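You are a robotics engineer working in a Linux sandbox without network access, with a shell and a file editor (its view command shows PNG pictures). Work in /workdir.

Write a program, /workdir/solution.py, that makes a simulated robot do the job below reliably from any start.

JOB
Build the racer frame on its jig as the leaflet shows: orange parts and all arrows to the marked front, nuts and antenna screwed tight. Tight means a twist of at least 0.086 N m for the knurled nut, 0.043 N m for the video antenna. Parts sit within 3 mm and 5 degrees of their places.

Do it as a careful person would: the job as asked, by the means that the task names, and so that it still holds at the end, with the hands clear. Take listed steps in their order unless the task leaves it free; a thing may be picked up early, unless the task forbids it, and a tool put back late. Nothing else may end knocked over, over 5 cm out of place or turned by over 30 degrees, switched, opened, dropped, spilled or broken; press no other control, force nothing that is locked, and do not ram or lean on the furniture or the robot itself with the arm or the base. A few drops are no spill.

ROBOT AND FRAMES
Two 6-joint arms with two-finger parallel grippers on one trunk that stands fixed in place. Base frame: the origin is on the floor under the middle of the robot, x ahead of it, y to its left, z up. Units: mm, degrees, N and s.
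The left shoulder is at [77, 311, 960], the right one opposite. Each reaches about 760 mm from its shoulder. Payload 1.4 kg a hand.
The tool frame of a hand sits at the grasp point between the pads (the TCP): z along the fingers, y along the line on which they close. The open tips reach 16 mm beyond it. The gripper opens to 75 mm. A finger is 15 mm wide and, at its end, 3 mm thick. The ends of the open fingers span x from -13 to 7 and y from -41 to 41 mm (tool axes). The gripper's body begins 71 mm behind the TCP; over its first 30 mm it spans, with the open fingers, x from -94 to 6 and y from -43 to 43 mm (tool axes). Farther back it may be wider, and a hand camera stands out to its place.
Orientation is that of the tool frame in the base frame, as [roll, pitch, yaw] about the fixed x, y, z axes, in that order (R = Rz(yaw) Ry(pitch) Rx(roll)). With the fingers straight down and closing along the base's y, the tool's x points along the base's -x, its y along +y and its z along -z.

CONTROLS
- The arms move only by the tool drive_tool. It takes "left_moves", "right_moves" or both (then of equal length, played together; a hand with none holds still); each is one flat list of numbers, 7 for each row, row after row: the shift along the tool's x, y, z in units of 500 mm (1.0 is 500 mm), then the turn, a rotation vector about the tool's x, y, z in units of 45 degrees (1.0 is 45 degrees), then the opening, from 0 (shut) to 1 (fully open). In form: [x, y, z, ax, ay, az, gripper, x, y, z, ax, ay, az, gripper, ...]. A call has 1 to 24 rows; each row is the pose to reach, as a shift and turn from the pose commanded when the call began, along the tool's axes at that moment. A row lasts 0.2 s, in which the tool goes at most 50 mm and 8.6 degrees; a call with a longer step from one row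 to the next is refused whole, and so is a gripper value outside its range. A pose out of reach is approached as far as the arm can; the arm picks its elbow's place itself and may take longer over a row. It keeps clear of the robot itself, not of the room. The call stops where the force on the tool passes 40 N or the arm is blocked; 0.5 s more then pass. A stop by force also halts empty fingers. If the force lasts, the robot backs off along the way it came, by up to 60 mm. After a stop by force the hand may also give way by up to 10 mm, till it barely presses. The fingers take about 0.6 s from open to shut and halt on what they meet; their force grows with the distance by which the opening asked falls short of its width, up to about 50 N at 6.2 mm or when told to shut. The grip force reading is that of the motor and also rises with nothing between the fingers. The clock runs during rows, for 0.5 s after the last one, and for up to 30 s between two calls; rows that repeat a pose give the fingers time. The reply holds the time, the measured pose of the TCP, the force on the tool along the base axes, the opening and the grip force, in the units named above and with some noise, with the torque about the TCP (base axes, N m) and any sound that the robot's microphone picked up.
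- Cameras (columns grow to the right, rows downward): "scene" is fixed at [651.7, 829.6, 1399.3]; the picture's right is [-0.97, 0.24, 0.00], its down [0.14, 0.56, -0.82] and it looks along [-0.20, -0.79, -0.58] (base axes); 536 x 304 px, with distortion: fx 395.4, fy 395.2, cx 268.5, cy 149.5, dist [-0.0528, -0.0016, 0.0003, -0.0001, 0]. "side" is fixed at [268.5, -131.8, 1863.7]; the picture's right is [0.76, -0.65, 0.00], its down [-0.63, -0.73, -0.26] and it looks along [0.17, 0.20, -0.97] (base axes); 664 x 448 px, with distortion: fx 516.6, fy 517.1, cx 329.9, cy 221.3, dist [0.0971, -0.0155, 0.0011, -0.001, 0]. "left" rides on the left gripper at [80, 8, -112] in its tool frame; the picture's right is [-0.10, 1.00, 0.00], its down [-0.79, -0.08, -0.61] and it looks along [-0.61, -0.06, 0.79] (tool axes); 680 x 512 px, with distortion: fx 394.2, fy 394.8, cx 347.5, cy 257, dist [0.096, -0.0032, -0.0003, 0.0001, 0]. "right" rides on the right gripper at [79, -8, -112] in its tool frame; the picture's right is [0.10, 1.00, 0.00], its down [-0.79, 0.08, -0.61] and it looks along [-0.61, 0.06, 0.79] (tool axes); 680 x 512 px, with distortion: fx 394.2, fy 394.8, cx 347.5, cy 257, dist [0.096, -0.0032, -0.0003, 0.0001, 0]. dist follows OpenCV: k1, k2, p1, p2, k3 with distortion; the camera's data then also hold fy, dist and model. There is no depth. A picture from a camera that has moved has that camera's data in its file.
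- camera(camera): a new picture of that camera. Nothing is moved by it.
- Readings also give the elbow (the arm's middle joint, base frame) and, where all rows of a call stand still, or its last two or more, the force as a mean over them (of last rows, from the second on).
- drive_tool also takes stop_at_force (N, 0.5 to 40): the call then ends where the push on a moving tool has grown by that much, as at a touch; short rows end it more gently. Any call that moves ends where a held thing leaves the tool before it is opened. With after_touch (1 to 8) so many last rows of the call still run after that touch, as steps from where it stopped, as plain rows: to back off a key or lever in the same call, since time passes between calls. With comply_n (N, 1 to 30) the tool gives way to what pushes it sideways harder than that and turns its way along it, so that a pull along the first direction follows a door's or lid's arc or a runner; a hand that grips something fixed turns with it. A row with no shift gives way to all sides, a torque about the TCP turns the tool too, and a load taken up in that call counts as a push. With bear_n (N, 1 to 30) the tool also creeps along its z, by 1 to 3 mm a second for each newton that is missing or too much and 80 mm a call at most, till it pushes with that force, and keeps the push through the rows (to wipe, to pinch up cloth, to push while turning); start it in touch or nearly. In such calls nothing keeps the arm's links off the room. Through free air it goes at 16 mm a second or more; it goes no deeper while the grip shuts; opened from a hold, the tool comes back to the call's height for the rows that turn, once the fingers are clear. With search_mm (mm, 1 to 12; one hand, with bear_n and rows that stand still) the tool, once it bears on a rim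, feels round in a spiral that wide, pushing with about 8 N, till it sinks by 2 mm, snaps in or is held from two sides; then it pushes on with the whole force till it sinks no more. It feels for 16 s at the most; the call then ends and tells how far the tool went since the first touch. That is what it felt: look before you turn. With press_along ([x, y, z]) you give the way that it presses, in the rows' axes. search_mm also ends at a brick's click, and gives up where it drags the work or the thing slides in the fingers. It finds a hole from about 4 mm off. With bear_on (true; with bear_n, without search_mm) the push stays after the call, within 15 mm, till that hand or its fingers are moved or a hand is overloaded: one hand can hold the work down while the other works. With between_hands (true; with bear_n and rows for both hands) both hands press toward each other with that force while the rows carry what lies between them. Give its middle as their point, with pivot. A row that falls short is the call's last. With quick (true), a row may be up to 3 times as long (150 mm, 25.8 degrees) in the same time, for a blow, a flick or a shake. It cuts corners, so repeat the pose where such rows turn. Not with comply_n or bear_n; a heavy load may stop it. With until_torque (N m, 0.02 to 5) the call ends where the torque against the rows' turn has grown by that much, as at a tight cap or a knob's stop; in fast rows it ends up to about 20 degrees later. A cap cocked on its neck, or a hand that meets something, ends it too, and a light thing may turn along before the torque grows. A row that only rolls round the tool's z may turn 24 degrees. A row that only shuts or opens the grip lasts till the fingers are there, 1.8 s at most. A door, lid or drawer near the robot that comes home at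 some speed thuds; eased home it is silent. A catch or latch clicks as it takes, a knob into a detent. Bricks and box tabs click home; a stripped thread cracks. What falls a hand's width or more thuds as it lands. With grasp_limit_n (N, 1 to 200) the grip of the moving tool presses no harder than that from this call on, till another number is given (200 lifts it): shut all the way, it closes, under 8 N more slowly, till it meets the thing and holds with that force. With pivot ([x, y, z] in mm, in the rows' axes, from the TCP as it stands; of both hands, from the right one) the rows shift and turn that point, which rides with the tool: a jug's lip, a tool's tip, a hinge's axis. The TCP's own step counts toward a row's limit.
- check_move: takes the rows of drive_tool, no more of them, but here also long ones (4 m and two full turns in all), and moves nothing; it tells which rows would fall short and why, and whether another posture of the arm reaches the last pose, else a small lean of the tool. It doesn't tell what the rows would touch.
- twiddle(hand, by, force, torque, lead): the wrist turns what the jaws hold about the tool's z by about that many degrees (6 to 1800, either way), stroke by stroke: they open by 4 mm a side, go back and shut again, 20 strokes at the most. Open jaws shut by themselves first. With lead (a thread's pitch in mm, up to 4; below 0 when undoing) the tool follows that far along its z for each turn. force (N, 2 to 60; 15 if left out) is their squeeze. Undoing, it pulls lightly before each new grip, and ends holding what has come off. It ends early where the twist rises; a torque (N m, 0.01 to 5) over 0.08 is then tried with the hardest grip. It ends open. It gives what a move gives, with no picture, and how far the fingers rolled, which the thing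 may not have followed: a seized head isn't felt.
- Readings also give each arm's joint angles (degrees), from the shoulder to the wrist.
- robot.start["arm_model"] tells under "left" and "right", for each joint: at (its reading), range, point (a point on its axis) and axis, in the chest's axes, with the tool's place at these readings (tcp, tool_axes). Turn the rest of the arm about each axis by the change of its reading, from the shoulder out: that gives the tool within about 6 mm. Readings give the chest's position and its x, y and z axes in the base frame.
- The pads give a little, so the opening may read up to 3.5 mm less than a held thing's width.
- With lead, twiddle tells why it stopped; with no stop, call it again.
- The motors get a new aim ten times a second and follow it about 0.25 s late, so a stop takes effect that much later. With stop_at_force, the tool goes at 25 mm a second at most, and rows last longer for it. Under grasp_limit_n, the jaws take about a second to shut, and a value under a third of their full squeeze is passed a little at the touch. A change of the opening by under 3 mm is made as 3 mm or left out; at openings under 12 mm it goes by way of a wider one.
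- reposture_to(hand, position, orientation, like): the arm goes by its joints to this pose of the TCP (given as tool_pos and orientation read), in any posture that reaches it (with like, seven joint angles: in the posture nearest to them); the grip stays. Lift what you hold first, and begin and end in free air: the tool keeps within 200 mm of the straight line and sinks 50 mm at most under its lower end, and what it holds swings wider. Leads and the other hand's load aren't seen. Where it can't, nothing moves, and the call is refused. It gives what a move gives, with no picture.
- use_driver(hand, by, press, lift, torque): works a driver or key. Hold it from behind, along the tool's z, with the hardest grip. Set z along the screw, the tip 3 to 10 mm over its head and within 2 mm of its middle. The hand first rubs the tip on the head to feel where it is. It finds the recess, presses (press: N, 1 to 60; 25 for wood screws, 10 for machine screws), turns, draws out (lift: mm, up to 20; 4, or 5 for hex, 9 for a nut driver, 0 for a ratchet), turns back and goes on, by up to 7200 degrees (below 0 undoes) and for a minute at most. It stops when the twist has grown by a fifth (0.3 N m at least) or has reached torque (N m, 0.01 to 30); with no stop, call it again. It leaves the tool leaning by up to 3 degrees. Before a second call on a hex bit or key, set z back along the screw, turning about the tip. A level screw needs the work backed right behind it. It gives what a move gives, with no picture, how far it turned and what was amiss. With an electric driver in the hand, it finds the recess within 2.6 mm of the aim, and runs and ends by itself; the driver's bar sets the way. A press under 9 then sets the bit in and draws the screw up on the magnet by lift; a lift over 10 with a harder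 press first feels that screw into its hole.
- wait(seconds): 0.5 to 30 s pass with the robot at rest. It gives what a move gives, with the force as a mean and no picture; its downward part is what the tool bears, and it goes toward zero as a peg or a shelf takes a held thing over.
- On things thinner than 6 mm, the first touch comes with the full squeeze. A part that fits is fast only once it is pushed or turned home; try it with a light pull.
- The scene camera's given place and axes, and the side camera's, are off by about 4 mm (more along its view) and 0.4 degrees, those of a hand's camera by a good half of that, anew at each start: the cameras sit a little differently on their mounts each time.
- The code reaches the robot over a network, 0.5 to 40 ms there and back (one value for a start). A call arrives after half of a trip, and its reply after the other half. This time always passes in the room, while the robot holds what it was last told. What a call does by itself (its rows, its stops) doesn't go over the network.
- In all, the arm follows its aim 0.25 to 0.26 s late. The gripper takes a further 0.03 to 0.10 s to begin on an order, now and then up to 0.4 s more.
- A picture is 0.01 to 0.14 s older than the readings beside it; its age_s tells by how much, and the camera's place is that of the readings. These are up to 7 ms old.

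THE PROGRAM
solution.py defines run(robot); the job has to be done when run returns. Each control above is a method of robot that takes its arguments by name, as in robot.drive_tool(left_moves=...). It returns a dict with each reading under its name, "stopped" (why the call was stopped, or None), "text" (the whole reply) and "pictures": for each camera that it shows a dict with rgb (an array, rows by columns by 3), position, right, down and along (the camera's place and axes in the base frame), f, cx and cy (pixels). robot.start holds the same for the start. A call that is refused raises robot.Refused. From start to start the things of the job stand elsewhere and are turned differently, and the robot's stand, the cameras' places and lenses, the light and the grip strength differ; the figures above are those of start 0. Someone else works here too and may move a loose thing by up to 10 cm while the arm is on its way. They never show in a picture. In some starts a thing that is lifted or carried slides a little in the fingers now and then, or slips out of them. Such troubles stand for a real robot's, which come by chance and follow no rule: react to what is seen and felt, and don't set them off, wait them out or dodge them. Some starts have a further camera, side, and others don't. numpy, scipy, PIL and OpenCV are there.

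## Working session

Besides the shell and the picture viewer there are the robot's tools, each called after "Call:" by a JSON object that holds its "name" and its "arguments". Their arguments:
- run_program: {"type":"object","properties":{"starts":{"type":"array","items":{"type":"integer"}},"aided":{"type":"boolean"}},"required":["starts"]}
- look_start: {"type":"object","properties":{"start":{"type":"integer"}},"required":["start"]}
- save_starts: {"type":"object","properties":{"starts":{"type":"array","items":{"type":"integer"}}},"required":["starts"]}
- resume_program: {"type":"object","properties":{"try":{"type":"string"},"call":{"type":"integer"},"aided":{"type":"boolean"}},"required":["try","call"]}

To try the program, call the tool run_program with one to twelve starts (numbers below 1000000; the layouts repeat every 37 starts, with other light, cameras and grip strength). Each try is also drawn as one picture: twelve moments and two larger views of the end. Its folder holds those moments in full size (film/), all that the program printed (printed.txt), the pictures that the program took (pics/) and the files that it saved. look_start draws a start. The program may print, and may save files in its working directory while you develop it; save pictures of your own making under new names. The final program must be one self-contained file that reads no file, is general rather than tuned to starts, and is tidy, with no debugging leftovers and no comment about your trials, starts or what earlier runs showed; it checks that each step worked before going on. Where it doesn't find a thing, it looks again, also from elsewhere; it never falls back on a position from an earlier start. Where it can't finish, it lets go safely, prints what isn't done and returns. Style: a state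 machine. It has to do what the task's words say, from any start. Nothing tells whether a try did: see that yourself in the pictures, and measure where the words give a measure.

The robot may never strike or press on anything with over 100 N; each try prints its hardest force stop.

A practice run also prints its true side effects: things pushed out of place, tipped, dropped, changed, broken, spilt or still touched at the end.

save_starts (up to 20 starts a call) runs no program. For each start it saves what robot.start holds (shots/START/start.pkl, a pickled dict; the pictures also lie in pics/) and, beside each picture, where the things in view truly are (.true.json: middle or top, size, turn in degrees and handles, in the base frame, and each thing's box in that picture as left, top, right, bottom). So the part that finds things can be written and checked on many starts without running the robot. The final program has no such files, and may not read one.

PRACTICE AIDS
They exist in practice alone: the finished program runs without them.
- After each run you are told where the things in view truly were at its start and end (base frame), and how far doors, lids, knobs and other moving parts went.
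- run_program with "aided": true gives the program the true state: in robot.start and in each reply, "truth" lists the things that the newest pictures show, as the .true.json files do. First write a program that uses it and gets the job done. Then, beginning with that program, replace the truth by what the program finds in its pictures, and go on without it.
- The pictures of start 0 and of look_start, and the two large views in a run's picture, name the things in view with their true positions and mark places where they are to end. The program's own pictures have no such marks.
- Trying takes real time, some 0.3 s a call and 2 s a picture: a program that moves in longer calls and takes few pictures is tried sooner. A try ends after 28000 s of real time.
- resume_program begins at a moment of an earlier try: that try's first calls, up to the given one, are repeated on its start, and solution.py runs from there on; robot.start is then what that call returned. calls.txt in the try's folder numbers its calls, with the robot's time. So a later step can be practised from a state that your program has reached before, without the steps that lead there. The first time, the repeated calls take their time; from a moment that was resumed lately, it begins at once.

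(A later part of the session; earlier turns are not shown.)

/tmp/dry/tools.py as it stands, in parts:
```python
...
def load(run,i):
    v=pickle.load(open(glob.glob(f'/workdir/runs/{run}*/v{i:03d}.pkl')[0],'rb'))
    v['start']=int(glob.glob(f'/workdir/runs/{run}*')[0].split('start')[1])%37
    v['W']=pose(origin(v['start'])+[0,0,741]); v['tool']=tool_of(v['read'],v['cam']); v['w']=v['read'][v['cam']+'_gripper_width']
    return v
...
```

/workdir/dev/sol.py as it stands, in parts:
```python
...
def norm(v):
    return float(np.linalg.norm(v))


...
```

```bash
cd /workdir && cat src/70_plan.py && cat src/50_kinds.py
```

```text
# ---------------------------------------------------------------- planning

OUTER_TIP, INNER_TIP, STUD = 62.5, 49.5, np.array([32.93, 0, 38.5])
REGRASP_COST = 5.0
ARMS_APART = 50


def raised(T, mm):
    return shift(z=mm) @ T


def hand_clearance(tool, opening, obstacles, rises=(0,)):
    """The hand's least distance from the obstacles, at each of some heights over a pose."""
    local = apply(inv(tool), obstacles)
    up, out = tool[2, :3], []
    middle = local - up * np.mean(rises)
    reach = np.abs(up) * np.ptp(rises) + 22
    local = local[(np.abs(middle[:, 0]) < 100 + reach[0]) & (np.abs(middle[:, 1]) < 68 + reach[1])
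                  & (middle[:, 2] < 16 + reach[2])]
    for rise in rises:
        out.append(hand_distance(local - up * rise, opening).min(initial=22))
    return np.array(out)


def pin_tips(thing, seat):
    """For each hole of a thing the tip of its pin, and how far over its seat it meets that."""
    holes = apply(seat, thing.kind.holes)
    far = np.abs(holes[:, :2]).max(1)
    tips = np.where(far > 45, 20 + STUD[2], np.where(far > 21, OUTER_TIP, INNER_TIP))
    return np.column_stack([holes[:, :2], tips]), tips - holes[:, 2]


def entry_height(thing, seat):
    """How far over its seat a thing meets its first and its last pin."""
    heights = pin_tips(thing, seat)[1]
    return heights.max(), heights.min()


class Station:
    """One place where a thing may lie, and what each arm and grasp would cost there."""

    def __init__(self, thing, T, arms, grasps, widths, obstacles, seat=False, extra=0.0):
        self.thing, self.T, self.arms, self.widths, self.seat = thing, T, arms, widths, seat
        self.obstacles, self.extra, self.details = obstacles, extra, {}
        self.poses = T @ thing.kind.twins
        self.tools = tools = self.poses[:, None] @ grasps
        self.slack = 1.0 * (np.arange(len(grasps)) >= len(thing.kind.grasps))
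        top = entry_height(thing, T)[0] + 5 if seat else 10
        slant = np.degrees(np.arccos(np.clip(-tools[..., 2, 2], -1, 1)))
        cost = (np.maximum(slant - 15, 0) / 30) ** 2 + 1.5 * np.maximum(tools[..., 2, 0], 0)
        cost = cost + seat * 0.5 * np.maximum(slant - 44, 0)
        corners = np.array([hand_corners(w + 8) for w in widths])
        corners = np.einsum("knij,ncj->knci", tools[..., :3, :3], corners) + tools[..., None, :3, 3]
        over = corners[..., 2] - ground(corners, 3)
        tips, rest = over[..., [0, 1, 6, 7]].min(-1), over[..., [2, 3, 4, 5, 8, 9, 10, 11]].min(-1)
        cost = cost + np.where((tips < -0.9) | (rest < 8), np.inf, 1.2 * np.maximum(1.5 - tips, 0) ** 2)
        cost = cost + 6 * np.abs(tools[..., 2, 1])
        self.cost = np.array([cost] * len(arms))
        self.release = thing.kind.thread.length if thing.kind.thread else 0.0
        for i, arm in enumerate(arms):
            room = np.inf
            for height in (0, top):
                q, left = arm.joints(shift(z=height) @ tools)
                room = np.minimum(room, np.minimum(left, 0.7 * (q[..., 2] / DEG - 35) + self.slack * 3))
            self.cost[i] += np.where(room < 1.5, np.inf, 4 * np.exp(-np.maximum(room, 0) / 7))
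            if seat and thing.kind.thread:
                self.cost[i] += sum(0.8 * np.roll(room < 1.5, k, 0) for k in range(1, 7))

    def check(self, arm, twin, grasp):
        """Tests one hold for collisions, once. Tells whether that had been done before."""
        if (twin, grasp) in self.details:
            return True
        tool, width = self.tools[twin, grasp], self.widths[grasp]
        slack = self.slack[grasp]
        if self.seat:
            first, last = entry_height(self.thing, self.T)
            rises = self.release + np.r_[0, np.arange(1.5, first + 14, 2.5)]
            gaps = np.minimum(*(hand_clearance(tool, w, self.obstacles, rises) for w in (width, width + 5)))
            gaps = np.minimum.accumulate(gaps[::-1])[::-1] + slack
            costs = np.where((gaps > 0.8) & (rises <= max(self.release, last - 5)), 0.2 * rises + 5 / np.maximum(gaps, 0.1) ** 1.5, np.inf)
            cost, detail = costs.min(), rises[costs.argmin()]
        else:
            around = np.vstack([self.obstacles, apply(self.poses[twin], self.thing.kind.cloud)])
            openings = (width + 13, width + 7)
            gaps = [hand_clearance(tool, w, around, (0, 4, 9, 15, 23, 33)).min() for w in openings]
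            gap = min(max(gaps), hand_clearance(tool, width, self.obstacles)[0] + 0.7) + slack
            cost, detail = 5 / gap ** 1.5 if gap > 0.8 else np.inf, openings[int(np.argmax(gaps))]
        self.details[twin, grasp] = detail
        self.cost[:, twin, grasp] += cost
        return False


class Move:
    """One carry: which arm takes the thing how, and where it brings it."""

    def __init__(self, cost, arm, grasp, source, target):
        self.cost, self.arm, self.grasp = cost, arm, grasp
        self.tool, self.opening = source
        self.station, twin = target
        self.place, self.detail = self.station.poses[twin], self.station.details[twin, grasp]


def free_places(world, thing, obstacles):
    """Poses on bare parts of the board where a thing could be put down for a new grasp."""
    kind = thing.kind
    taken = np.vstack([obstacles[obstacles[:, 2] > 0.5, :2], circle(75, 40), circle(105, 60) * [1, 0.9]])
    taken = np.vstack([taken, circle(40, 20)])
    cell, corner = 2.0, np.array([-200.0, -360.0])
    free = on_board(np.stack(np.meshgrid(np.arange(170) * cell + corner[0], np.arange(360) * cell + corner[1],
                                         indexing="ij"), -1), 4).astype(np.uint8)
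    i = ((taken - corner) / cell).round().astype(int)
    i = i[((i >= 0) & (i < free.shape)).all(1)]
    free[i[:, 0], i[:, 1]] = 0
    room = cv2.distanceTransform(cv2.erode(free, np.ones((2, 2), np.uint8)), cv2.DIST_L2, 5) * cell
    grid = np.array(list(itertools.product(range(-160, 101, 10), range(-320, 321, 10))), float)
    now = thing.holder.tool @ thing.T if thing.holder else thing.T
    hubs = np.array([apply(now, kind.middle)[:2], (-120, 135), (0, 135), (-120, -140), (-120, -250), (-140, 0)])
    rests = [rest for i, rest in enumerate(kind.rests) if i == 0 or norm(rest[2, :3] - now[2, :3]) < 0.5
             or i < kind.usual and lean(now) > 45 or not kind.twin and lean(now) > 45]
    for rest in rests:
        for yaw in range(0, max(1, kind.twin) if lean(rest) < 1 else 360, 15):
            lie = turn(z=yaw) @ pose(-apply(rest, kind.middle) * [1, 1, 0]) @ rest
            i = ((grid[:, None] + apply(lie, thin(kind.cloud, 70))[:, :2] - corner) / cell).round().astype(int)
            gaps = room[np.clip(i[..., 0], 0, 169), np.clip(i[..., 1], 0, 359)].min(1)
            value = np.where(gaps < 7, 1e6, 8 * np.maximum(16 - gaps, 0))
            for k in {int(np.argmin(value + np.linalg.norm(grid - hub, axis=1))) for hub in hubs}:
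                if gaps[k] >= 7:
                    yield shift(*grid[k]) @ lie, value[k] / 60 + (kind.colour == RED and not kind.twin and lean(rest) < 1)


def plan(world, thing, seat, shun=()):
    """The first carry of the cheapest way to get a thing onto its seat (None: out of the way)."""
    kind = thing.kind
    obstacles = world.obstacles(but=[thing])
    arms, grasps, widths, costs = world.arms, kind.grasps, kind.widths, kind.costs
    if thing.holder:
        grasps, widths, costs = np.concatenate([grasps, [inv(thing.T)]]), np.r_[widths, thing.width], np.r_[costs, 0]

    def station(T, **more):
        return Station(thing, T, arms, grasps, widths, obstacles, **more)

    hold = np.full((2, len(grasps)), np.inf)
    if thing.holder:
        source = None
        hold[arms.index(thing.holder), -1] = 0
    else:
        source = station(thing.T)
        for i, arm in enumerate(arms):
            now = arm.tool
            if norm(now[:3, 3] - apply(thing.T, kind.middle)) < 130:
                source.cost[i] += 0.42 * np.linalg.norm(source.tools[..., :3, :3] - now[:3, :3], axis=(-1, -2)) - 0.8
            for tool in shun:
                source.cost[i] += 3 * (np.abs(source.tools[..., :3, :3] - tool[:3, :3]).max((-1, -2)) < 0.3)
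    goals = [station(seat, seat=True)] if seat is not None else []
    move = cheapest(source, hold, [], goals, costs) if goals else None
    if move is None or move.cost > REGRASP_COST + 4:
        stops = [station(T, extra=extra) for T, extra in free_places(world, thing, obstacles)]
        move = cheapest(source, hold, stops, goals, costs) if goals else cheapest(source, hold, [], stops, costs)
    return move


def cheapest(source, hold, stops, goals, costs):
    """Searches chains of up to four carries; collisions are tested only along the best one."""
    stations = stops + goals
    if not goals:
        return None
    table = np.array([s.cost.min(1) for s in stations])
    extras = np.array([s.extra for s in stations])
    for _ in range(2500):
        holds = [source.cost.min(1) + costs if source else hold]
        reached = []
        for _ in range(4 if stops else 1):
            total = (table + holds[-1]).reshape(len(table), -1)
            reached.append((total.min(1) + extras, total.argmin(1)))
            if stops:
                again = table[:len(stops)] + (reached[-1][0][:len(stops)] + REGRASP_COST)[:, None, None]
                holds.append(again.min(0) + costs)
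                reached[-1] += (again.argmin(0),)
        ends = np.array([r[0][len(stops):] for r in reached])
        depth, goal = np.unravel_index(ends.argmin(), ends.shape)
        if not np.isfinite(ends.min()):
            return None
        at, tested = len(stops) + goal, True
        for layer in range(depth, -1, -1):
            arm, grasp = np.unravel_index(reached[layer][1][at], hold.shape)
            target = stations[at]
            before = reached[layer - 1][2][arm, grasp] if layer else None
            twins = []
            for index, place in ((at, target), (before, stations[before] if layer else source)):
                if place:
                    twins.append(int(place.cost[arm, :, grasp].argmin()))
                    tested &= place.check(arm, twins[-1], grasp)
                    if index is not None:
                        table[index] = place.cost.min(1)
            at = before
        if tested:
            start = (source.tools[twins[1], grasp], source.details[twins[1], grasp]) if source else (None, None)
            return Move(ends.min(), target.arms[arm], grasp, start, (target, twins[0]))
    return None


def sweeps(arm, axis, grasp, opening, obstacles):
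    """The runs of yaws, each clockwise, through which a hand can swing about an upright axis."""
    yaws = np.arange(180, -181, -5)
    tools = np.array([axis @ turn(z=yaw) @ grasp for yaw in yaws])
    q, room = arm.joints(tools)
    free = (room > 2.5) & (q[:, 2] > 37 * DEG)
    for i in np.flatnonzero(free):
        free[i] = (hand_clearance(tools[i], opening, obstacles)[0] > 1.2
                   and apply(tools[i], hand_corners(opening))[:, 2].min() > 10)
    return [run for run in np.split(yaws[free], np.flatnonzero(np.diff(yaws[free]) < -5) + 1) if len(run)]


def best_sweep(world, thing, opening):
    """The arm, grasp and yaws that turn a seated thing the farthest with the least lean."""
    kind, options = thing.kind, []
    axis, obstacles = world.frame.T @ thing.goal, world.obstacles(but=[thing])
    obstacles = obstacles[np.linalg.norm(obstacles[:, :2] - axis[:2, 3], axis=1) < 260]
    for tilt in range(0, 67, 6):
        for grasp, *_ in kind.holds(kind.touches[0], (0,), kind.widths[0], (kind.thread.depth,), 0, (tilt,)):
            for arm in world.arms:
                options += [(min(np.ptp(run), 200) - 0.7 * tilt, arm, grasp, run[0], run[-1])
                            for run in sweeps(arm, axis, grasp, opening, obstacles) if np.ptp(run) >= 30]
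    if not options:
        raise Trouble(f"there is no room to turn the {kind.name}")
    return max(options, key=lambda option: option[0])[1:]


def within_reach(arm, tool):
    """The pose itself, or the nearest one toward (or away from) the shoulder that the arm reaches."""
    inward = unit((arm.stand[:3, 3] - tool[:3, 3]) * [1, 1, 0])
    ways = np.array([pose(inward * mm) @ tool for mm in sorted(range(-60, 200, 4), key=abs)])
    room = arm.joints(ways)[1]
    return ways[np.argmax(room > 0.5)] if room.max() > 0.5 else None


def eased(length, step):
    """Shares of a way, slow at both ends, none longer than step."""
    count = max(1, math.ceil(1.45 * length / step))
    t = (np.arange(count) + 1) / count
    return 0.2 * t + 0.8 * (1 - np.cos(math.pi * t)) / 2


def straight(A, B, step=20):
    return [blend(A, B, t) for t in eased(max(norm(B[:3, 3] - A[:3, 3]), 4 * angle_between(A, B)), step)]


def swing(arm, A, B):
    """From A to B by the joints, but never lower than along a straight slope."""
    qa, qb = (backward(arm.reading(T))[0] for T in (A, B))
    length = max(norm(B[:3, 3] - A[:3, 3]) * 1.1, 5.6 * angle_between(A, B), 5 * np.abs(qb - qa).max() / DEG)
    path = []
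    for t in eased(length, 42):
        T = arm.true(forward(qa + (qb - qa) * t)[0])
        higher = within_reach(arm, raised(T, max(0, A[2, 3] + (B[2, 3] - A[2, 3]) * t - T[2, 3])))
        path.append(T if higher is None else higher)
    return path[:-1] + [B]


def route(world, arm, goal, shy=True):
    """A way to a pose, as low as keeps the hand and its load clear (if shy, of the other arm too)."""
    start, obstacles = arm.tool, world.obstacles()
    tree = cKDTree(obstacles) if arm.held else None
    opening = max(arm.opening, arm.grip * OPEN)

    def gap(T):
        points = apply(T, hand_corners(opening))
        least = hand_clearance(T, opening, obstacles)[0]
        if arm.held:
            load = apply(T @ arm.held.T, arm.held.kind.cloud[::4])
            points = np.vstack([points, load])
            least = min(least, tree.query(load, distance_upper_bound=22)[0].min())
        return min(least, (points[:, 2] - ground(points, 10)).min())

    best = None
    ends = min(gap(start), gap(goal), 8)
    apart = min(arm.spacing([start, goal], opening).min() - 5, ARMS_APART)
    top = max(start[2, 3], goal[2, 3])
    for height in (None, top, top + 15, top + 30, top + 50, top + 80, top + 120, top + 170):
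        a, b = (T if height is None else within_reach(arm, raised(T, height - T[2, 3])) for T in (start, goal))
        if a is None or b is None:
            continue
        up, over, down = straight(start, a), swing(arm, a, b), straight(b, goal)
        need = 14 if norm(a[:3, 3] - b[:3, 3]) > 25 or angle_between(a, b) > 12 else ends - 1
        dense = [T for A, B in zip([a] + over, over) for T in between(A, B, 16, 7)]
        spare = min(min(gap(T) for T in dense) - need, min(gap(T) for T in up + down) - ends + 2,
                    (arm.spacing(up + dense + down, opening).min() - apart) * shy)
        if best is None or spare > best[0]:
            best = spare, up * (a is not start) + over + down * (b is not goal)
        if spare >= 0:
            break
    note('  route', arm.hand, 'to', goal[:3, 3], 'spare', best[0], 'height', height, 'rows', len(best[1]))  #D
    return best[1]


def viewpoint(arm, target, distance):
    """A reachable pose from which the hand's camera sees a point, clear of the fingers."""
    ray = arm.mount[:3, 3] + distance * arm.mount[:3, :3] @ unit([0, -0.3, 1])
    bearing = math.degrees(math.atan2(*(np.asarray(target)[:2] - arm.stand[:2, 3])[::-1]))
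    options = [(abs(tilt - 5) / 20 + abs(yaw) / 60, hand_pose(target, yaw, tilt) @ pose(-ray))
               for tilt in range(-20, 51, 5) for yaw in (0, bearing / 2, bearing)]
    room = arm.joints(np.array([T for _, T in options]))[1]
    value = np.array([cost for cost, _ in options]) + np.maximum(8 - room, 0)
    return options[value.argmin()][1] if room[value.argmin()] > 0 else None


def lookouts(world, arm, work, points):
    """Poses from which the idle arm's camera sees some points while the other hand works there, best first."""
    worker, target = arm.other, points.mean(0)
    rays = [mm * unit([u, v, 1]) for mm in (190, 240, 300, 370) for u in (-0.42, 0, 0.42) for v in (-0.33, -0.08)]
    turned = np.array([hand_pose(target, yaw, tilt) for yaw in range(-150, 151, 15) for tilt in range(0, 61, 10)])
    tools = np.concatenate([[arm.tool]] + [turned @ pose(-apply(arm.mount, ray)) for ray in rays])
    room = arm.joints(tools)[1]
    tools, room = (a[(room > 1) & (tools[:, 2, 3] > 55) & ((tools @ arm.mount)[:, 2, 3] > 85)] for a in (tools, room))
    cameras = tools @ arm.mount
    sight = target - cameras[:, :3, 3]
    own = unit(target - (work[0] @ worker.mount)[:3, 3])
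    apart = arm.spacing(tools, OPEN, np.array(work))
    cost = (np.linalg.norm(sight, axis=1) / 110 + 2.5 * (unit(sight) @ own) ** 2 + 12 * (unit(sight)[:, 2] + 0.55) ** 2
            + 1.5 * np.exp(-room / 6) + np.maximum(75 - apart, 0) / 25
            + np.minimum(np.linalg.norm(tools[:, :3, 3] - arm.tool[:3, 3], axis=1), 100) / 200)
    balls, obstacles = worker.balls(work[0][None], worker.opening)[0, :-4], world.obstacles()
    options = []
    for i in np.flatnonzero(apart > ARMS_APART)[np.argsort(cost[apart > ARMS_APART])][:150]:
        if len(options) > 8 and cost[i] > min(options)[0] + 0.5:
            break
        T = inv(cameras[i])
        seen = apply(T, points)
        fingers = worker.finger_bodies(T @ work[0]) + arm.finger_bodies(inv(arm.mount), OPEN)
        lost = (hidden(seen, fingers, 1) | behind_balls(seen, np.column_stack([apply(T, balls[:, :3]), balls[:, 3]]))
                | (np.abs(seen[:, :2]) > seen[:, 2:] * [0.75, 0.55]).any(1))
        if hand_clearance(tools[i], OPEN, obstacles)[0] > 20:
            options.append((cost[i] + 5 * lost.mean(), i))
    i = min(options)[1] if options else 0  #D
    note('  lookout', arm.hand, tdesc(tools[i]), 'sight', sight[i], 'cos', float(unit(sight[i]) @ own), 'cost', min(options, default=[0])[0], cost[i], 'apart', apart[i], len(options))  #D
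    return [tools[i] for _, i in sorted(options)]


# ---------------------------------------------------------------- what can be done with each kind

Thread = collections.namedtuple("Thread", "length depth squeeze torque")


class Kind:
    """A kind of part: how it looks, how it can lie and how it can be held.

    rests lists the directions (own frame) that may point down, the usual ones first.
    A contact is (middle, directions of the approach about z, width, depths of the tips, cost).
    holes lists (x, y, z of the hole's lower end). twin is the turn about z that changes nothing.
    A thread has its length, the tips' depth while turning, and the squeeze and torque that tighten it.
    """

    def __init__(self, name, shape, colour, patch, rests, contacts, holes, usual=1, twin=360, thread=None):
        self.name, self.shape, self.colour, self.patch = name, shape, colour, patch
        self.twin, self.usual, self.thread, self.rival = twin, usual, thread, None
        self.holes = np.array(holes, float)
        self.cloud = shape.cloud()
        self.middle = (self.cloud.min(0) + self.cloud.max(0)) / 2
        self.radius = np.linalg.norm(self.cloud - self.middle, axis=1).max()
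        self.anchor = shape.spots[shape.spots[:, 6] == colour, :3].mean(0)
        self.rests = [self.resting(unit(down)) for down in rests]
        self.twins = np.array([turn(z=yaw) for yaw in range(0, 360, twin or 15)])
        rows = [row for contact in contacts for row in self.holds(*contact)]
        self.grasps, self.widths, self.touches, self.costs = (np.array(column) for column in zip(*rows))

    def resting(self, down):
        axis = np.cross(down, -UP)
        axis = unit(axis) if norm(axis) > 1e-6 else np.array([1.0, 0, 0])
        T = pose(R=rotation(axis * math.acos(-down[2])))
        return shift(z=-apply(T, self.cloud)[:, 2].min()) @ T

    def holds(self, middle, yaws, width, depths, cost, tilts=range(-30, 61, 6)):
        for yaw, tilt, (rank, depth) in itertools.product(yaws, tilts, enumerate(depths)):
            slope = np.clip(tilt, 0, 90) * DEG
            d = depth / (math.cos(slope) + math.sin(slope)) if depth < 9 else depth - 2 * math.sin(2 * slope)
            G = hand_pose(middle, yaw, tilt) @ shift(min(d, 7) - 6, 0, d - 16)
            if hand_distance(apply(inv(G), self.cloud), width + 2).min() > -0.2:
                yield G, width, middle, cost + 0.4 * rank


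def all_kinds():
    around, steep = range(0, 360, 15), range(-96, 133, 6)
    down, sides = (0, 0, -1), [(0, 1, 0), (0, -1, 0)]
    outer, inner = [(*(c * OUTER), 0) for c in CORNERS], [(*(c * INNER), 0) for c in CORNERS]
    sleeves = [(0, OUTER, 7), (0, -OUTER, 7)]
    by_sleeve = [contact for y in (OUTER, -OUTER) for contact in (
        ((0, y, 23), around[::2], 10.7, (8,), 3), ((0, y, 19), around[::2], 10.7, (9,), 3, (-108, -90, -72, 72, 90, 108)))]
    waist = [((x, 0, 1), (0,), 42, (5.5, 3.5, 1.3), abs(x) / 10) for x in (0, 4, -4)]
    kinds = {}
    for colour, name in ((ORANGE, "orange"), (BLUE, "blue")):
        kinds[name] = Kind(
            name + " motor arm", motor_shape(colour), colour, 24, [down, (0, 1, 0.3), (0, -1, 0.3)],
            [((0, 0, 15), around, 26, (6.5,), 1.0), ((-40, 0, 2.5), (0, 180), 12.4, (6, 1.3), 0.0)],
            [((x - 80) * math.sqrt(2), 0, 0) for x in (OUTER, INNER)])
    kinds["clamp"] = Kind("arm clamp", clamp_shape(), GREY, 30, [down], waist, outer + inner, twin=180)
    kinds["top"] = Kind("top plate", top_shape(), GREY, 30, [down], waist, outer, twin=180)
    for key, name, shape, colour, width in (("speed", "speed controller", speed_shape(), GREEN, 40),
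                                            ("flight", "flight controller", flight_shape(), RED, 38)):
        kinds[key] = Kind(name, shape, colour, 18, [down],
                          [((0, 0, 4), range(0, 360, 90), width, (5, 2.8), 0)], inner)
    kinds["cage"] = Kind(
        "camera cage", cage_shape(), ORANGE, 24, [down, (-1, 0, 0), (-0.45, 1, 0), (-0.45, -1, 0), (0, 0, 1)],
        [((x, 0, 22), (0, 180), 28, (10, 6), abs(x + 28) / 10, steep) for x in (-28, -32)] + by_sleeve, sleeves)
    kinds["tail"] = Kind(
        "tail mount", tail_shape(), BLUE, 20, [down, (1, 0, 0), (0.45, 1, 0), (0.45, -1, 0), (0, 0, 1)],
        [((x, 0, 21), (0, 180), 27.6, (10, 6), abs(x - 29) / 10, steep) for x in (29, 34)]
        + [((29, 0, 22), (90, 270), 25.6, (9,), 0.3)] + by_sleeve, sleeves, usual=4)
    kinds["nut"] = Kind("knurled nut", nut_shape(), PURPLE, 8, [down, (1, 0, 0)],
                        [((0, 0, 6.5), (0,), 15, (4.8, 3.3), 0, steep)], [(0, 0, 0)], twin=0, thread=Thread(4.3, 2.6, 42, 0.12))
    kinds["antenna"] = Kind("video antenna", antenna_shape(), RED, 9, [down, (1, 0, -0.05)],
                            [((0, 0, 45), (0,), 16.6, (6, 4), 0, steep)], [(0, 0, 0)], usual=2, twin=0,
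                            thread=Thread(3.5, 5, 26, 0.07))
    for a, b in (("orange", "blue"), ("clamp", "top")):
        kinds[a].rival, kinds[b].rival = kinds[b], kinds[a]
    return kinds


class Thing(Estimate):
    """One part. T is its pose in the world, or in the tool's frame while it is held."""

    def __init__(self, kind):
        self.kind = kind
        self.T = self.last = self.goal = self.holder = self.width = None
        self.near = 1e9

    @property
    def lying(self):
        return self.T is not None and self.holder is None

    @property
    def place(self):
        return self.holder.tool @ self.T if self.holder else self.T

    def set(self, T, cov):
        self.T = T
        self.forget(0.0)
        self.loosen(cov)

    def correct(self, step):
        if self.T is not None:
            self.T = self.T @ untwist(step)

    def lose(self):
        if self.T is not None:
            self.last = apply(self.place, self.kind.middle)
        if self.holder:
            self.holder.held = None
        self.T = self.holder = self.goal = None
        self.near = 1e9
```

```bash
cd /workdir && cat src/60_world.py
```

```text
# ---------------------------------------------------------------- the bench as it is known

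MAT_LEVEL = -11.0
SEEN_WELL, SEEN_BADLY = 0.55, 0.36


def on_board(points, margin=0.0):
    x, y = np.asarray(points)[..., 0], np.asarray(points)[..., 1]
    return (np.abs(x + 30) < 150 + margin) & (np.abs(y) < 340 + margin)


def ground(points, margin=0.0):
    return np.where(on_board(points, margin), 0.0, MAT_LEVEL)


def support(points, margin=0.0):
    """The level of the highest fixed top under any of some points."""
    x, y = points[:, 0], points[:, 1]
    tops = [top for x0, x1, middle, top in RAILS
            if ((x > x0 - margin) & (x < x1 + margin) & (np.abs(y - middle) < 4 + margin)).any()]
    return max(tops, default=ground(points, margin).max())


def doubt_about(T, point, mm, degrees):
    """Covariance in T's own frame of shifts and turns along the world's axes about its point."""
    return carry(spread(np.array(mm), np.array(degrees)), inv(T) @ pose(apply(T, point)))


def find_board(robot):
    """The board's pose in the base frame, from the fixed cameras."""
    shape = Shape()
    shape.add(board_shape(), np.eye(4))
    shape.add(base_shape(), np.eye(4))
    shape.edges = np.vstack([shape.edges[shape.edges[:, 2] < 0.1], shape.edges[shape.edges[:, 2] > 0.1][::6]])
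    shape.spots = np.vstack([shape.spots[shape.spots[:, 6] >= MAT], shape.spots[shape.spots[:, 6] < MAT][::5]])
    best = None
    for name in ("scene", "side"):
        if name not in robot.start["pictures"]:
            continue
        view = View(robot.start["pictures"][name])
        guess = Guess(shape, inv(view.given) @ shift(520, 0, 740), spread(np.array([80, 100, 10]), np.array([0.3, 0.3, 3])))
        view.sight(guess, [])
        guess = view.locate(guess, [], 8000, 4)
        if best is None or guess.quality > best[0]:
            best = guess.quality, view.given @ guess.T
    note('board', best[0], twist(best[1]))  #D
    return best[1]


class World:
    """The board, the parts and the two arms: one Kalman filter, fed by the hands' pictures."""

    def __init__(self, robot):
        self.robot = robot
        self.board, self.slab = board_shape(), Shape()
        self.slab.slab(oblong(-140, SLAB_FRONT + 5, -740, 740), SLAB_BOTTOM, SLAB_TOP + 5)
        self.kinds = all_kinds()
        counts = dict(orange=2, blue=2, nut=4)
        self.things = [Thing(kind) for key, kind in self.kinds.items() for _ in range(counts.get(key, 1))]
        self.frame = Thing(Kind("bottom plate", base_shape(), GREY, 30, [], [((0, 0, 99), (0,), 1, (1,), 0)], []))
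        leaflet = [(145 + 0.7 * z, y, z - 11) for y in range(-270, 271, 15) for z in range(0, 271, 15)]
        tray = [(x, y, 15) for x in range(135, 270, 15) for y in range(240, 390, 15)]
        rim = [(-180, y, 0) for y in range(-340, 341, 3)] + [(x, y, 0) for x in range(-180, 121, 3) for y in (-340, 340)]
        self.fixtures = np.vstack([self.board.cloud(self.board.solids[1:]), leaflet, tray, rim])
        place = find_board(robot)
        self.arms = left, right = [Arm(robot, hand, place) for hand in ("left", "right")]
        left.other, right.other = right, left
        self.estimates = [left, right, self.frame] + self.things
        ends = np.cumsum([estimate.SIZE for estimate in self.estimates])
        self.cov = np.zeros((ends[-1], ends[-1]))
        for estimate, end in zip(self.estimates, ends):
            estimate.join(self.cov, end - estimate.SIZE)
        self.frame.T, self.frame.goal = np.eye(4), np.eye(4)
        self.disturb()

    def lying(self):
        return [thing for thing in [self.frame] + self.things if thing.lying]

    def missing(self):
        return [thing for thing in self.things if thing.T is None]

    def mounted(self):
        return [thing for thing in self.lying() if thing.goal is not None]

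    def disturb(self, tilt=0.15):
        """Allows for what a touch may have done to the frame and the parts on it."""
        H = np.zeros((len(self.cov), 6))
        for thing in self.mounted():
            H[thing.at] = adjoint(inv(thing.T) @ shift(z=19))
            thing.loosen(doubt_about(thing.T, thing.kind.middle, [0.2, 0.2, 0.1], [0.2, 0.2, 0.4]) * (thing is not self.frame))
        self.cov += H @ spread(np.array([0.4, 0.4, 0.1 + 0.25 * tilt]), np.array([tilt, 0.4 * tilt, 0.3])) @ H.T

    def obstacles(self, but=()):
        return np.vstack([self.fixtures] + [apply(t.T, t.kind.cloud) for t in self.lying() if t not in but])

    def placed(self, thing):
        """The pose of a thing (None: of the board) in the world, and how all the errors move it."""
        H = np.zeros((6, len(self.cov)))
        if thing is None:
            return np.eye(4), H
        H[:, thing.at] = np.eye(6)
        if not thing.holder:
            return thing.T, H
        tool, J = thing.holder.model(thing.holder.read)
        H[:, thing.holder.at] = adjoint(inv(thing.T)) @ J
        return tool @ thing.T, H

    def expected(self, arm, thing):
        """The same in the frame of an arm's camera."""
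        T, H = self.placed(thing)
        tool, J = arm.model(arm.read)
        H[:, arm.at] -= adjoint(inv(T) @ tool) @ J
        return inv(tool @ arm.mount) @ T, H

    def look(self, *arms, wanted=None):
        """Takes a picture with each of some arms and learns from them. Gives each thing's best fit."""
        views = [arm.picture() for arm in arms]
        for arm in self.arms:
            arm.age()
        for thing in self.things:
            if thing.T is not None:
                thing.loosen(doubt_about(thing.T, thing.kind.middle, [0.1, 0.1, 0.1], [0.1, 0.1, 0.1]) * (4 if thing.holder else 1))
        fits = {}
        for arm, view in zip(arms, views):
            for thing, guess in self.study(arm, view, wanted).items():
                if len(guess.edges) > 11 and guess.share > getattr(fits.get(thing), "share", 0):
                    fits[thing] = guess
        return fits

    def study(self, arm, view, wanted):
        """Fits the board and all things to one picture."""
        T, H = self.expected(arm, None)
        board = Guess(self.board, T, H @ self.cov @ H.T)
        other = arm.other
        own = arm.finger_bodies(inv(arm.mount)) + [(self.slab, T @ arm.stand)]
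        view.fingers = own + other.finger_bodies(T @ other.tool)
        balls = other.balls(other.tool[None], other.opening)[0, :-4]
        view.balls = np.column_stack([apply(T, balls[:, :3]), balls[:, 3]])
        places = {thing: self.placed(thing) for thing in [self.frame] + self.things if thing.T is not None}
        guesses = {thing: Guess(thing.kind.shape, T @ P, thing.cov if thing is arm.held else H @ self.cov @ H.T)
                   for thing, (P, H) in places.items() if view.within(apply(T @ P, thing.kind.middle), -150)}
        free = {thing: guess for thing, guess in guesses.items() if thing is not arm.held}

        def bodies(but=None):
            return [(g.shape, g.T) for g in (board, *guesses.values()) if g is not but]

        def sight_all():
            for g in (board, *guesses.values()):
                view.sight(g, bodies(g))

        sight_all()
        if not self.place_camera(view, board, [g for thing, g in free.items() if thing.lying]):
            note('  camera not placed', arm.hand)  #D
            if np.trace(board.doubt[3:, 3:]) > (1.0 * DEG) ** 2:
                film(view, [board, *guesses.values()], arm, self)  #D
                return {}
        for thing, guess in free.items():
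            guess.T = guess.prior = board.T @ places[thing][0]
        view.fingers = own + other.finger_bodies(board.T @ other.tool)
        if np.abs(np.subtract(*(view.project(apply(B, arm.tool[:3, 3] * [1, 1, 0])) for B in (board.T, T)))).max() > 5:
            sight_all()
        board.prior, board.doubt = board.T, board.cov
        view.refine(board, (1.2, 0.8))
        for thing, guess in guesses.items():
            slack = carry(board.doubt, inv(places[thing][0])) * (thing in free)
            guesses[thing] = fit = self.follow(view, thing, guess, slack, bodies(guess),
                                               thing is wanted or thing is self.frame or bool(thing.holder))
            if thing is self.frame and fit.share > SEEN_WELL:
                for rider in set(self.mounted()[1:]) & set(guesses):
                    guesses[rider].T = fit.T @ inv(guess.T) @ guesses[rider].T
        gone = [thing for thing, g in guesses.items() if self.gone(thing, g, thing is wanted)
                or thing is wanted and thing.goal is None and not thing.holder and g.exposed > 0.6
                and self.mistaken(view, thing.kind, g, bodies(g))]
        shown = {thing: g for thing, g in {None: board, **guesses}.items()
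                 if g.evidence and g.share > SEEN_BADLY and len(g.edges) > 11 and thing not in gone}
        self.learn(arm, view, shown)
        board.T, H = self.expected(arm, None)
        board.cov = H @ self.cov @ H.T
        note('look', arm.hand, 'board', board.share, len(board.edges), 'moved', twist(inv(T @ arm.tool) @ board.T @ arm.tool) * [1, 1, 1, 57, 57, 57], ' '.join(f'{t.kind.name[:5]}:{g.share:.2f}/{g.tint:.1f}/{len(g.edges)}' for t, g in guesses.items() if len(g.edges) > 11))  #D
        for thing in gone:
            note('  gone', thing.kind.name)  #D
            del guesses[thing]
            thing.lose()
        for thing in self.missing():
            guess = self.find(view, board, thing, bodies(), thing is wanted)
            if guess:
                guesses[thing] = guess
        film(view, [board, *guesses.values()], arm, self)  #D
        return guesses

    def learn(self, arm, view, fits):
        """The filter's update with the fits in one picture."""
        if not fits:
            return
        informations, pulls = zip(*(view.testimony(guess) for guess in fits.values()))
        information, total = block_diag(*informations), np.zeros(len(self.cov))
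        for _ in range(3):
            poses, H = zip(*(self.expected(arm, thing) for thing in fits))
            H = np.vstack(H)
            away = np.concatenate([twist(inv(T) @ guess.T) for T, guess in zip(poses, fits.values())])
            gain = self.cov @ H.T @ np.linalg.inv(np.eye(len(H)) + information @ H @ self.cov @ H.T)
            step = gain @ (np.concatenate(pulls) + information @ (away + H @ total)) - total
            total = total + step
            for estimate in self.estimates:
                estimate.correct(step[estimate.at])
        cov = self.cov - gain @ information @ H @ self.cov
        self.cov[:] = (cov + cov.T) / 2
        for thing, guess in fits.items():
            if thing:
                thing.near = min(thing.near, norm(apply(guess.T, thing.kind.middle)))

    @staticmethod
    def place_camera(view, board, guesses):
        """Searches the camera's pose with all that lies on the board as one rigid thing."""
        scene = Guess(board.shape, board.T, board.doubt)
        scene.edges = np.vstack([board.edges] + [move_edges(g.edges[::2], inv(board.T) @ g.T) for g in guesses])
        scene.spots = np.vstack([board.spots] + [move_spots(g.spots[::3], inv(board.T) @ g.T) for g in guesses])
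        if len(scene.edges) < 30:
            return False
        turns = math.sqrt(np.trace(board.doubt[3:, 3:])) / DEG
        fit = None
        for widen in (1, 0.2, 2.5):
            other = view.locate(scene, None, int(np.clip(4000 * turns ** 1.5, 500, 16000)), 3, 1.6 * widen * board.doubt)
            fit = other if fit is None or other.share > fit.share else fit
            if fit.share > 0.62:
                break
        if fit.share < (0.5 if turns > 1 else 0.3):
            return False
        board.T, board.cov = fit.T, 3 * fit.cov
        return True

    @staticmethod
    def follow(view, thing, guess, slack, bodies, matters):
        """Brings a guess onto its thing, searching wider if it matters and isn't there."""
        cov = guess.doubt + slack + carry(spread(0.2, 0.2), pose(thing.kind.middle))
        fit = view.locate(guess, None, 300 if matters else 120, 2 if matters else 1, 2 * cov)
        if fit.share < (0.6 if matters else SEEN_BADLY) and len(guess.edges) > 25:
            wide = carry(spread(3, 6), pose(guess.edges[:, :3].mean(0)))
            other = view.locate(guess, bodies, 3000, 3, cov + wide)
            if other.share > max(fit.share + 0.1, SEEN_WELL - 0.05) and len(other.edges) > 0.6 * len(fit.edges):
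                note('  jumped', thing.kind.name, fit.share, other.share, twist(inv(guess.T) @ other.T) * [1, 1, 1, 57, 57, 57])  #D
                thing.loosen(wide)
                return other
        return fit

    @staticmethod
    def mistaken(view, kind, guess, bodies):
        """Whether the kind that looks much like this one fits the place better."""
        if not kind.rival or len(guess.edges) < 25:
            return False
        fits = [Guess(k.shape, guess.T, spread(0.5, 0.5)) for k in (kind, kind.rival)]
        for fit in fits:
            view.sight(fit, bodies)
            view.refine(fit, (1.2, 0.8))
        return fits[1].quality > fits[0].quality + 0.02

    @staticmethod
    def gone(thing, guess, wanted):
        if thing.holder or thing.goal is not None or len(guess.edges) < 25:
            return False
        if wanted:
            return guess.exposed > 0.3 and guess.quality < 0.65
        return guess.exposed > 0.7 and guess.share < SEEN_BADLY and guess.quality < 0.5

    def find(self, view, board, thing, bodies, thorough):
        """Looks all over a picture for a thing whose place isn't known."""
        kind = thing.kind
        best = None
        for rests in (kind.rests[:kind.usual], kind.rests[kind.usual:] if thorough else []):
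            for T in self.candidates(view, board, kind, rests, bodies):
                guess = self.fit_resting(view, board, kind, T, bodies)
                if guess and (best is None or guess.quality > best.quality):
                    best = guess
            if best and best.quality > 0.95:
                break
        if best is None or best.share < SEEN_WELL or best.quality < 0.8:
            return None
        T = inv(board.T) @ best.T
        thing.set(T, 3 * best.cov + carry(board.cov, inv(T)) + carry(spread(0.3, 0.3), pose(kind.middle)))
        thing.near = norm(apply(best.T, kind.middle))
        note('  found', kind.name, T[:3, 3], 'yaw', heading(T), 'lean', lean(T), 'share', best.share, best.tint, best.exposed, 'dist', thing.near)  #D
        return best

    def candidates(self, view, board, kind, rests, bodies):
        """The few poses that best match patches of the kind's colour which nothing explains."""
        eye = inv(board.T)

        def on_level(pixel, z):
            ray = eye[:3, :3] @ view.rays(pixel)[0]
            return eye[:3, 3] + ray * (z - eye[2, 3]) / min(ray[2], -1e-3)

        scale = view.focal[0] / min(400, norm(on_level(view.centre * [1, 0.5], 0) - eye[:3, 3]))
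        taken = [apply(t.T, t.kind.cloud[::7]) for t in self.lying() if kind.colour in t.kind.shape.spots[:, 6]]
        taken = cKDTree(np.vstack(taken + [self.fixtures[:1]])[:, :2])
        found = []
        for pixel in view.peaks(kind.colour, kind.patch * scale, 30) if rests else ():
            point = on_level(pixel, kind.anchor[2])
            seen = apply(board.T, point[None])
            if (not on_board(point, 110) or point[0] > 150 or norm(seen) > 520 or taken.query(point[:2])[0] < 5
                    or not view.uncovered(seen, [body for body in bodies if body[0] is not self.board][-1:])[0]):
                continue
            reach = view.focal[0] / norm(seen) * max(3, 0.5 * kind.patch)
            blur = 2 if reach < 9 else 4
            steps = np.arange(-reach, reach + 1, 0.8 * blur)
            shifts = np.array(list(itertools.product(steps - steps.mean(), repeat=2)))
            for rest in rests:
                anchor = apply(rest, kind.anchor)
                z = support(point + level(circle(kind.radius / 2, 16), 0)) + anchor[2]
                upright = lean(rest) < 1
                for yaw in range(0, max(1, kind.twin) if upright else 360, 6 if kind.radius > 45 else 10):
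                    lie = turn(z=yaw) @ pose(-anchor) @ rest
                    scores = view.sweep(kind.shape, board.T @ pose(on_level(pixel, z)) @ lie, shifts, blur)
                    found.append((scores.max(), pose(on_level(pixel + shifts[scores.argmax()], z)) @ lie))
        chosen = []
        for score, T in sorted(found, key=lambda f: -f[0]):
            if len(chosen) < 3 and score > max(0.75, 0.85 * max(f[0] for f in found)) and all(
                    norm(apply(T, kind.middle) - apply(C, kind.middle)) > 8 or angle_between(T, C) > 25 for C in chosen):
                chosen.append(T)
        return chosen

    def fit_resting(self, view, board, kind, T, bodies):
        """Fits a thing near T: flat on a known level if that agrees, else perched anyhow."""
        def fitted(T, mm, degrees, count):
            guess = Guess(kind.shape, board.T @ T, doubt_about(T, kind.middle, mm, degrees))
            view.sight(guess, bodies)
            return view.locate(guess, bodies, count, 2)

        def on_level(T, z):
            eye, middle = inv(board.T)[:3, 3], apply(T, kind.middle)
            rise = z - apply(T, kind.cloud)[:, 2].min()
            return pose((middle - eye) * rise / (middle - eye)[2]) @ T

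        best = fitted(T, [3, 3, 3], [0.3, 0.3, 4], 500)
        if best.exposed < 0.55:
            return None
        rough = inv(board.T) @ best.T
        middle = apply(rough, kind.middle)
        lies = [(z, on_level(rough, z)) for z in (MAT_LEVEL, 0, 7, 8)]
        lies = [T for z, T in lies if z in (support(apply(T, kind.cloud), m) for m in (-3, 1))]
        if best.share > SEEN_BADLY and lies:
            best = max((fitted(T, [1, 1, 0.3], [0.3, 0.3, 1.5], 100) for T in lies), key=lambda g: g.quality)
        if best.share < 0.7 and kind.radius > 10:
            perched = fitted(T, [4, 4, 5], [11, 11, 8], 4000)
            if perched.share > best.share + 0.07:
                best = perched
        if self.mistaken(view, kind, best, bodies):
            return None
        cloud = apply(inv(board.T) @ best.T, kind.cloud[::3])
        others = [t for t in self.lying() if norm(apply(t.T, t.kind.middle) - middle) < t.kind.radius + kind.radius]
        overlap = max((np.mean(cKDTree(apply(t.T, t.kind.cloud)).query(cloud)[0] < 3) for t in others), default=0)
        return best if best.exposed > 0.55 and len(best.edges) > 20 and overlap < 0.25 else None
```

```bash
cd /workdir && cat > dev/an_glide.py <<'E'
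import pickle,glob,numpy as np
np.set_printoptions(precision=2,suppress=True,linewidth=170)
L=[]
for f in glob.glob('runs/025_*/glide.pkl'): L+=pickle.load(open(f,'rb'))
print(len(L))
for dist in (420,500,570):
  print('dist',dist)
  for m in 'AEBCDF':
    R=[r for mode,d,h,r in L if mode==m and d==dist]
    if not R: continue
    R=np.array(R)
    pre,post=R[:,-2],R[:,-1]
    print(m,len(R),'pre mean',pre[:,:3].mean(0),'sd',pre[:,:3].std(0),'| post mean',post[:,:3].mean(0),'sd',post[:,:3].std(0),'| drift',(post-pre)[:,:3].mean(0),(post-pre)[:,:3].std(0),'rot',np.abs(post[:,3:6]).mean(0), 'ok',np.mean(np.linalg.norm(post[:,:2],axis=1)<0.9))
E
python3 dev/an_glide.py
```

```text
544
dist 420
A 24 pre mean [-0.05 -0.02  3.12] sd [0.52 0.43 0.68] | post mean [ 0.55  0.01 -1.41] sd [1.06 0.54 1.45] | drift [ 0.59  0.02 -4.54] [1.31 0.5  1.9 ] rot [0.1  0.24 0.1 ] ok 0.4166666666666667
E 24 pre mean [-0.26 -0.08  2.93] sd [0.43 0.36 0.83] | post mean [-0.4  -0.12 -3.19] sd [0.84 0.57 1.61] | drift [-0.14 -0.04 -6.12] [1.01 0.55 2.3 ] rot [0.13 0.54 0.1 ] ok 0.4583333333333333
B 24 pre mean [0.53 0.04 2.56] sd [0.76 0.56 1.28] | post mean [ 0.42 -0.14 -2.26] sd [0.6  0.59 1.11] | drift [-0.11 -0.18 -4.82] [0.98 0.74 1.91] rot [0.1  0.22 0.12] ok 0.5
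C 24 pre mean [0.3  0.01 2.48] sd [0.79 0.43 1.1 ] | post mean [ 0.69 -0.   -1.11] sd [0.8  0.51 1.04] | drift [ 0.39 -0.02 -3.59] [1.2  0.66 1.58] rot [0.1  0.28 0.09] ok 0.5416666666666666
D 24 pre mean [-0.02 -0.07  2.77] sd [0.8  0.5  1.13] | post mean [ 0.67  0.01 -1.6 ] sd [0.83 0.57 1.17] | drift [ 0.7   0.07 -4.37] [1.2  0.69 1.77] rot [0.08 0.3  0.08] ok 0.375
F 24 pre mean [ 0.34 -0.01  2.78] sd [0.72 0.46 1.21] | post mean [ 0.52  0.05 -1.86] sd [0.75 0.53 1.16] | drift [ 0.18  0.07 -4.64] [1.13 0.78 1.9 ] rot [0.12 0.22 0.08] ok 0.5833333333333334
dist 500
A 24 pre mean [-0.32  0.08  3.4 ] sd [0.46 0.28 1.03] | post mean [ 0.57  0.08 -0.72] sd [0.96 0.61 1.45] | drift [ 0.9   0.   -4.12] [1.09 0.61 1.97] rot [0.09 0.25 0.12] ok 0.4166666666666667
E 24 pre mean [ 0.08 -0.    2.92] sd [0.5  0.31 1.17] | post mean [-0.15 -0.12 -3.18] sd [0.71 0.56 1.59] | drift [-0.22 -0.12 -6.1 ] [0.88 0.63 2.38] rot [0.08 0.47 0.1 ] ok 0.5416666666666666
B 24 pre mean [ 0.19 -0.04  1.99] sd [0.88 0.48 1.6 ] | post mean [-0.12  0.02 -2.19] sd [0.91 0.71 1.64] | drift [-0.31  0.06 -4.18] [1.51 0.73 2.64] rot [0.08 0.16 0.1 ] ok 0.5
C 24 pre mean [0.26 0.12 2.23] sd [0.76 0.44 1.16] | post mean [ 0.35 -0.05 -1.85] sd [0.79 0.53 2.01] | drift [ 0.08 -0.17 -4.08] [1.36 0.61 2.34] rot [0.07 0.2  0.09] ok 0.5416666666666666
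D 24 pre mean [ 0.17 -0.    2.2 ] sd [0.68 0.38 1.27] | post mean [ 0.28 -0.07 -2.14] sd [0.89 0.69 1.42] | drift [ 0.11 -0.07 -4.34] [1.19 0.83 2.02] rot [0.08 0.24 0.1 ] ok 0.4166666666666667
F 24 pre mean [0.01 0.12 2.13] sd [0.78 0.52 1.27] | post mean [ 0.26  0.03 -1.72] sd [0.66 0.66 1.52] | drift [ 0.25 -0.09 -3.85] [0.89 1.01 1.88] rot [0.08 0.18 0.09] ok 0.5833333333333334
dist 570
A 24 pre mean [-0.01 -0.11  3.17] sd [0.76 0.45 1.36] | post mean [ 0.72  0.06 -0.5 ] sd [0.79 0.59 1.61] | drift [ 0.73  0.17 -3.68] [1.17 0.74 2.52] rot [0.08 0.25 0.09] ok 0.4166666666666667
E 24 pre mean [-0.02 -0.06  2.88] sd [0.41 0.34 0.85] | post mean [ 0.11 -0.08 -2.5 ] sd [0.87 0.79 2.27] | drift [ 0.12 -0.03 -5.38] [1.14 0.78 2.78] rot [0.11 0.36 0.12] ok 0.4583333333333333
B 24 pre mean [ 0.31 -0.05  2.22] sd [0.76 0.63 1.64] | post mean [ 0.17  0.03 -2.02] sd [0.72 0.56 1.91] | drift [-0.14  0.08 -4.24] [1.04 1.07 2.29] rot [0.08 0.18 0.09] ok 0.5833333333333334
C 24 pre mean [ 0.34 -0.11  2.88] sd [0.86 0.69 1.56] | post mean [ 0.09 -0.03 -1.54] sd [0.74 0.57 1.5 ] | drift [-0.25  0.09 -4.42] [1.16 1.04 2.21] rot [0.1  0.25 0.11] ok 0.5833333333333334
D 24 pre mean [0.08 0.11 3.  ] sd [0.78 0.59 1.31] | post mean [ 0.45  0.04 -1.21] sd [0.8  0.4  1.84] | drift [ 0.36 -0.07 -4.21] [1.26 0.76 2.51] rot [0.08 0.23 0.09] ok 0.6666666666666666
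F 24 pre mean [ 0.11 -0.05  2.53] sd [0.8  0.63 1.96] | post mean [ 0.27 -0.28 -1.  ] sd [0.89 0.7  1.71] | drift [ 0.16 -0.23 -3.52] [1.09 0.83 2.48] rot [0.08 0.23 0.08] ok 0.5416666666666666
```

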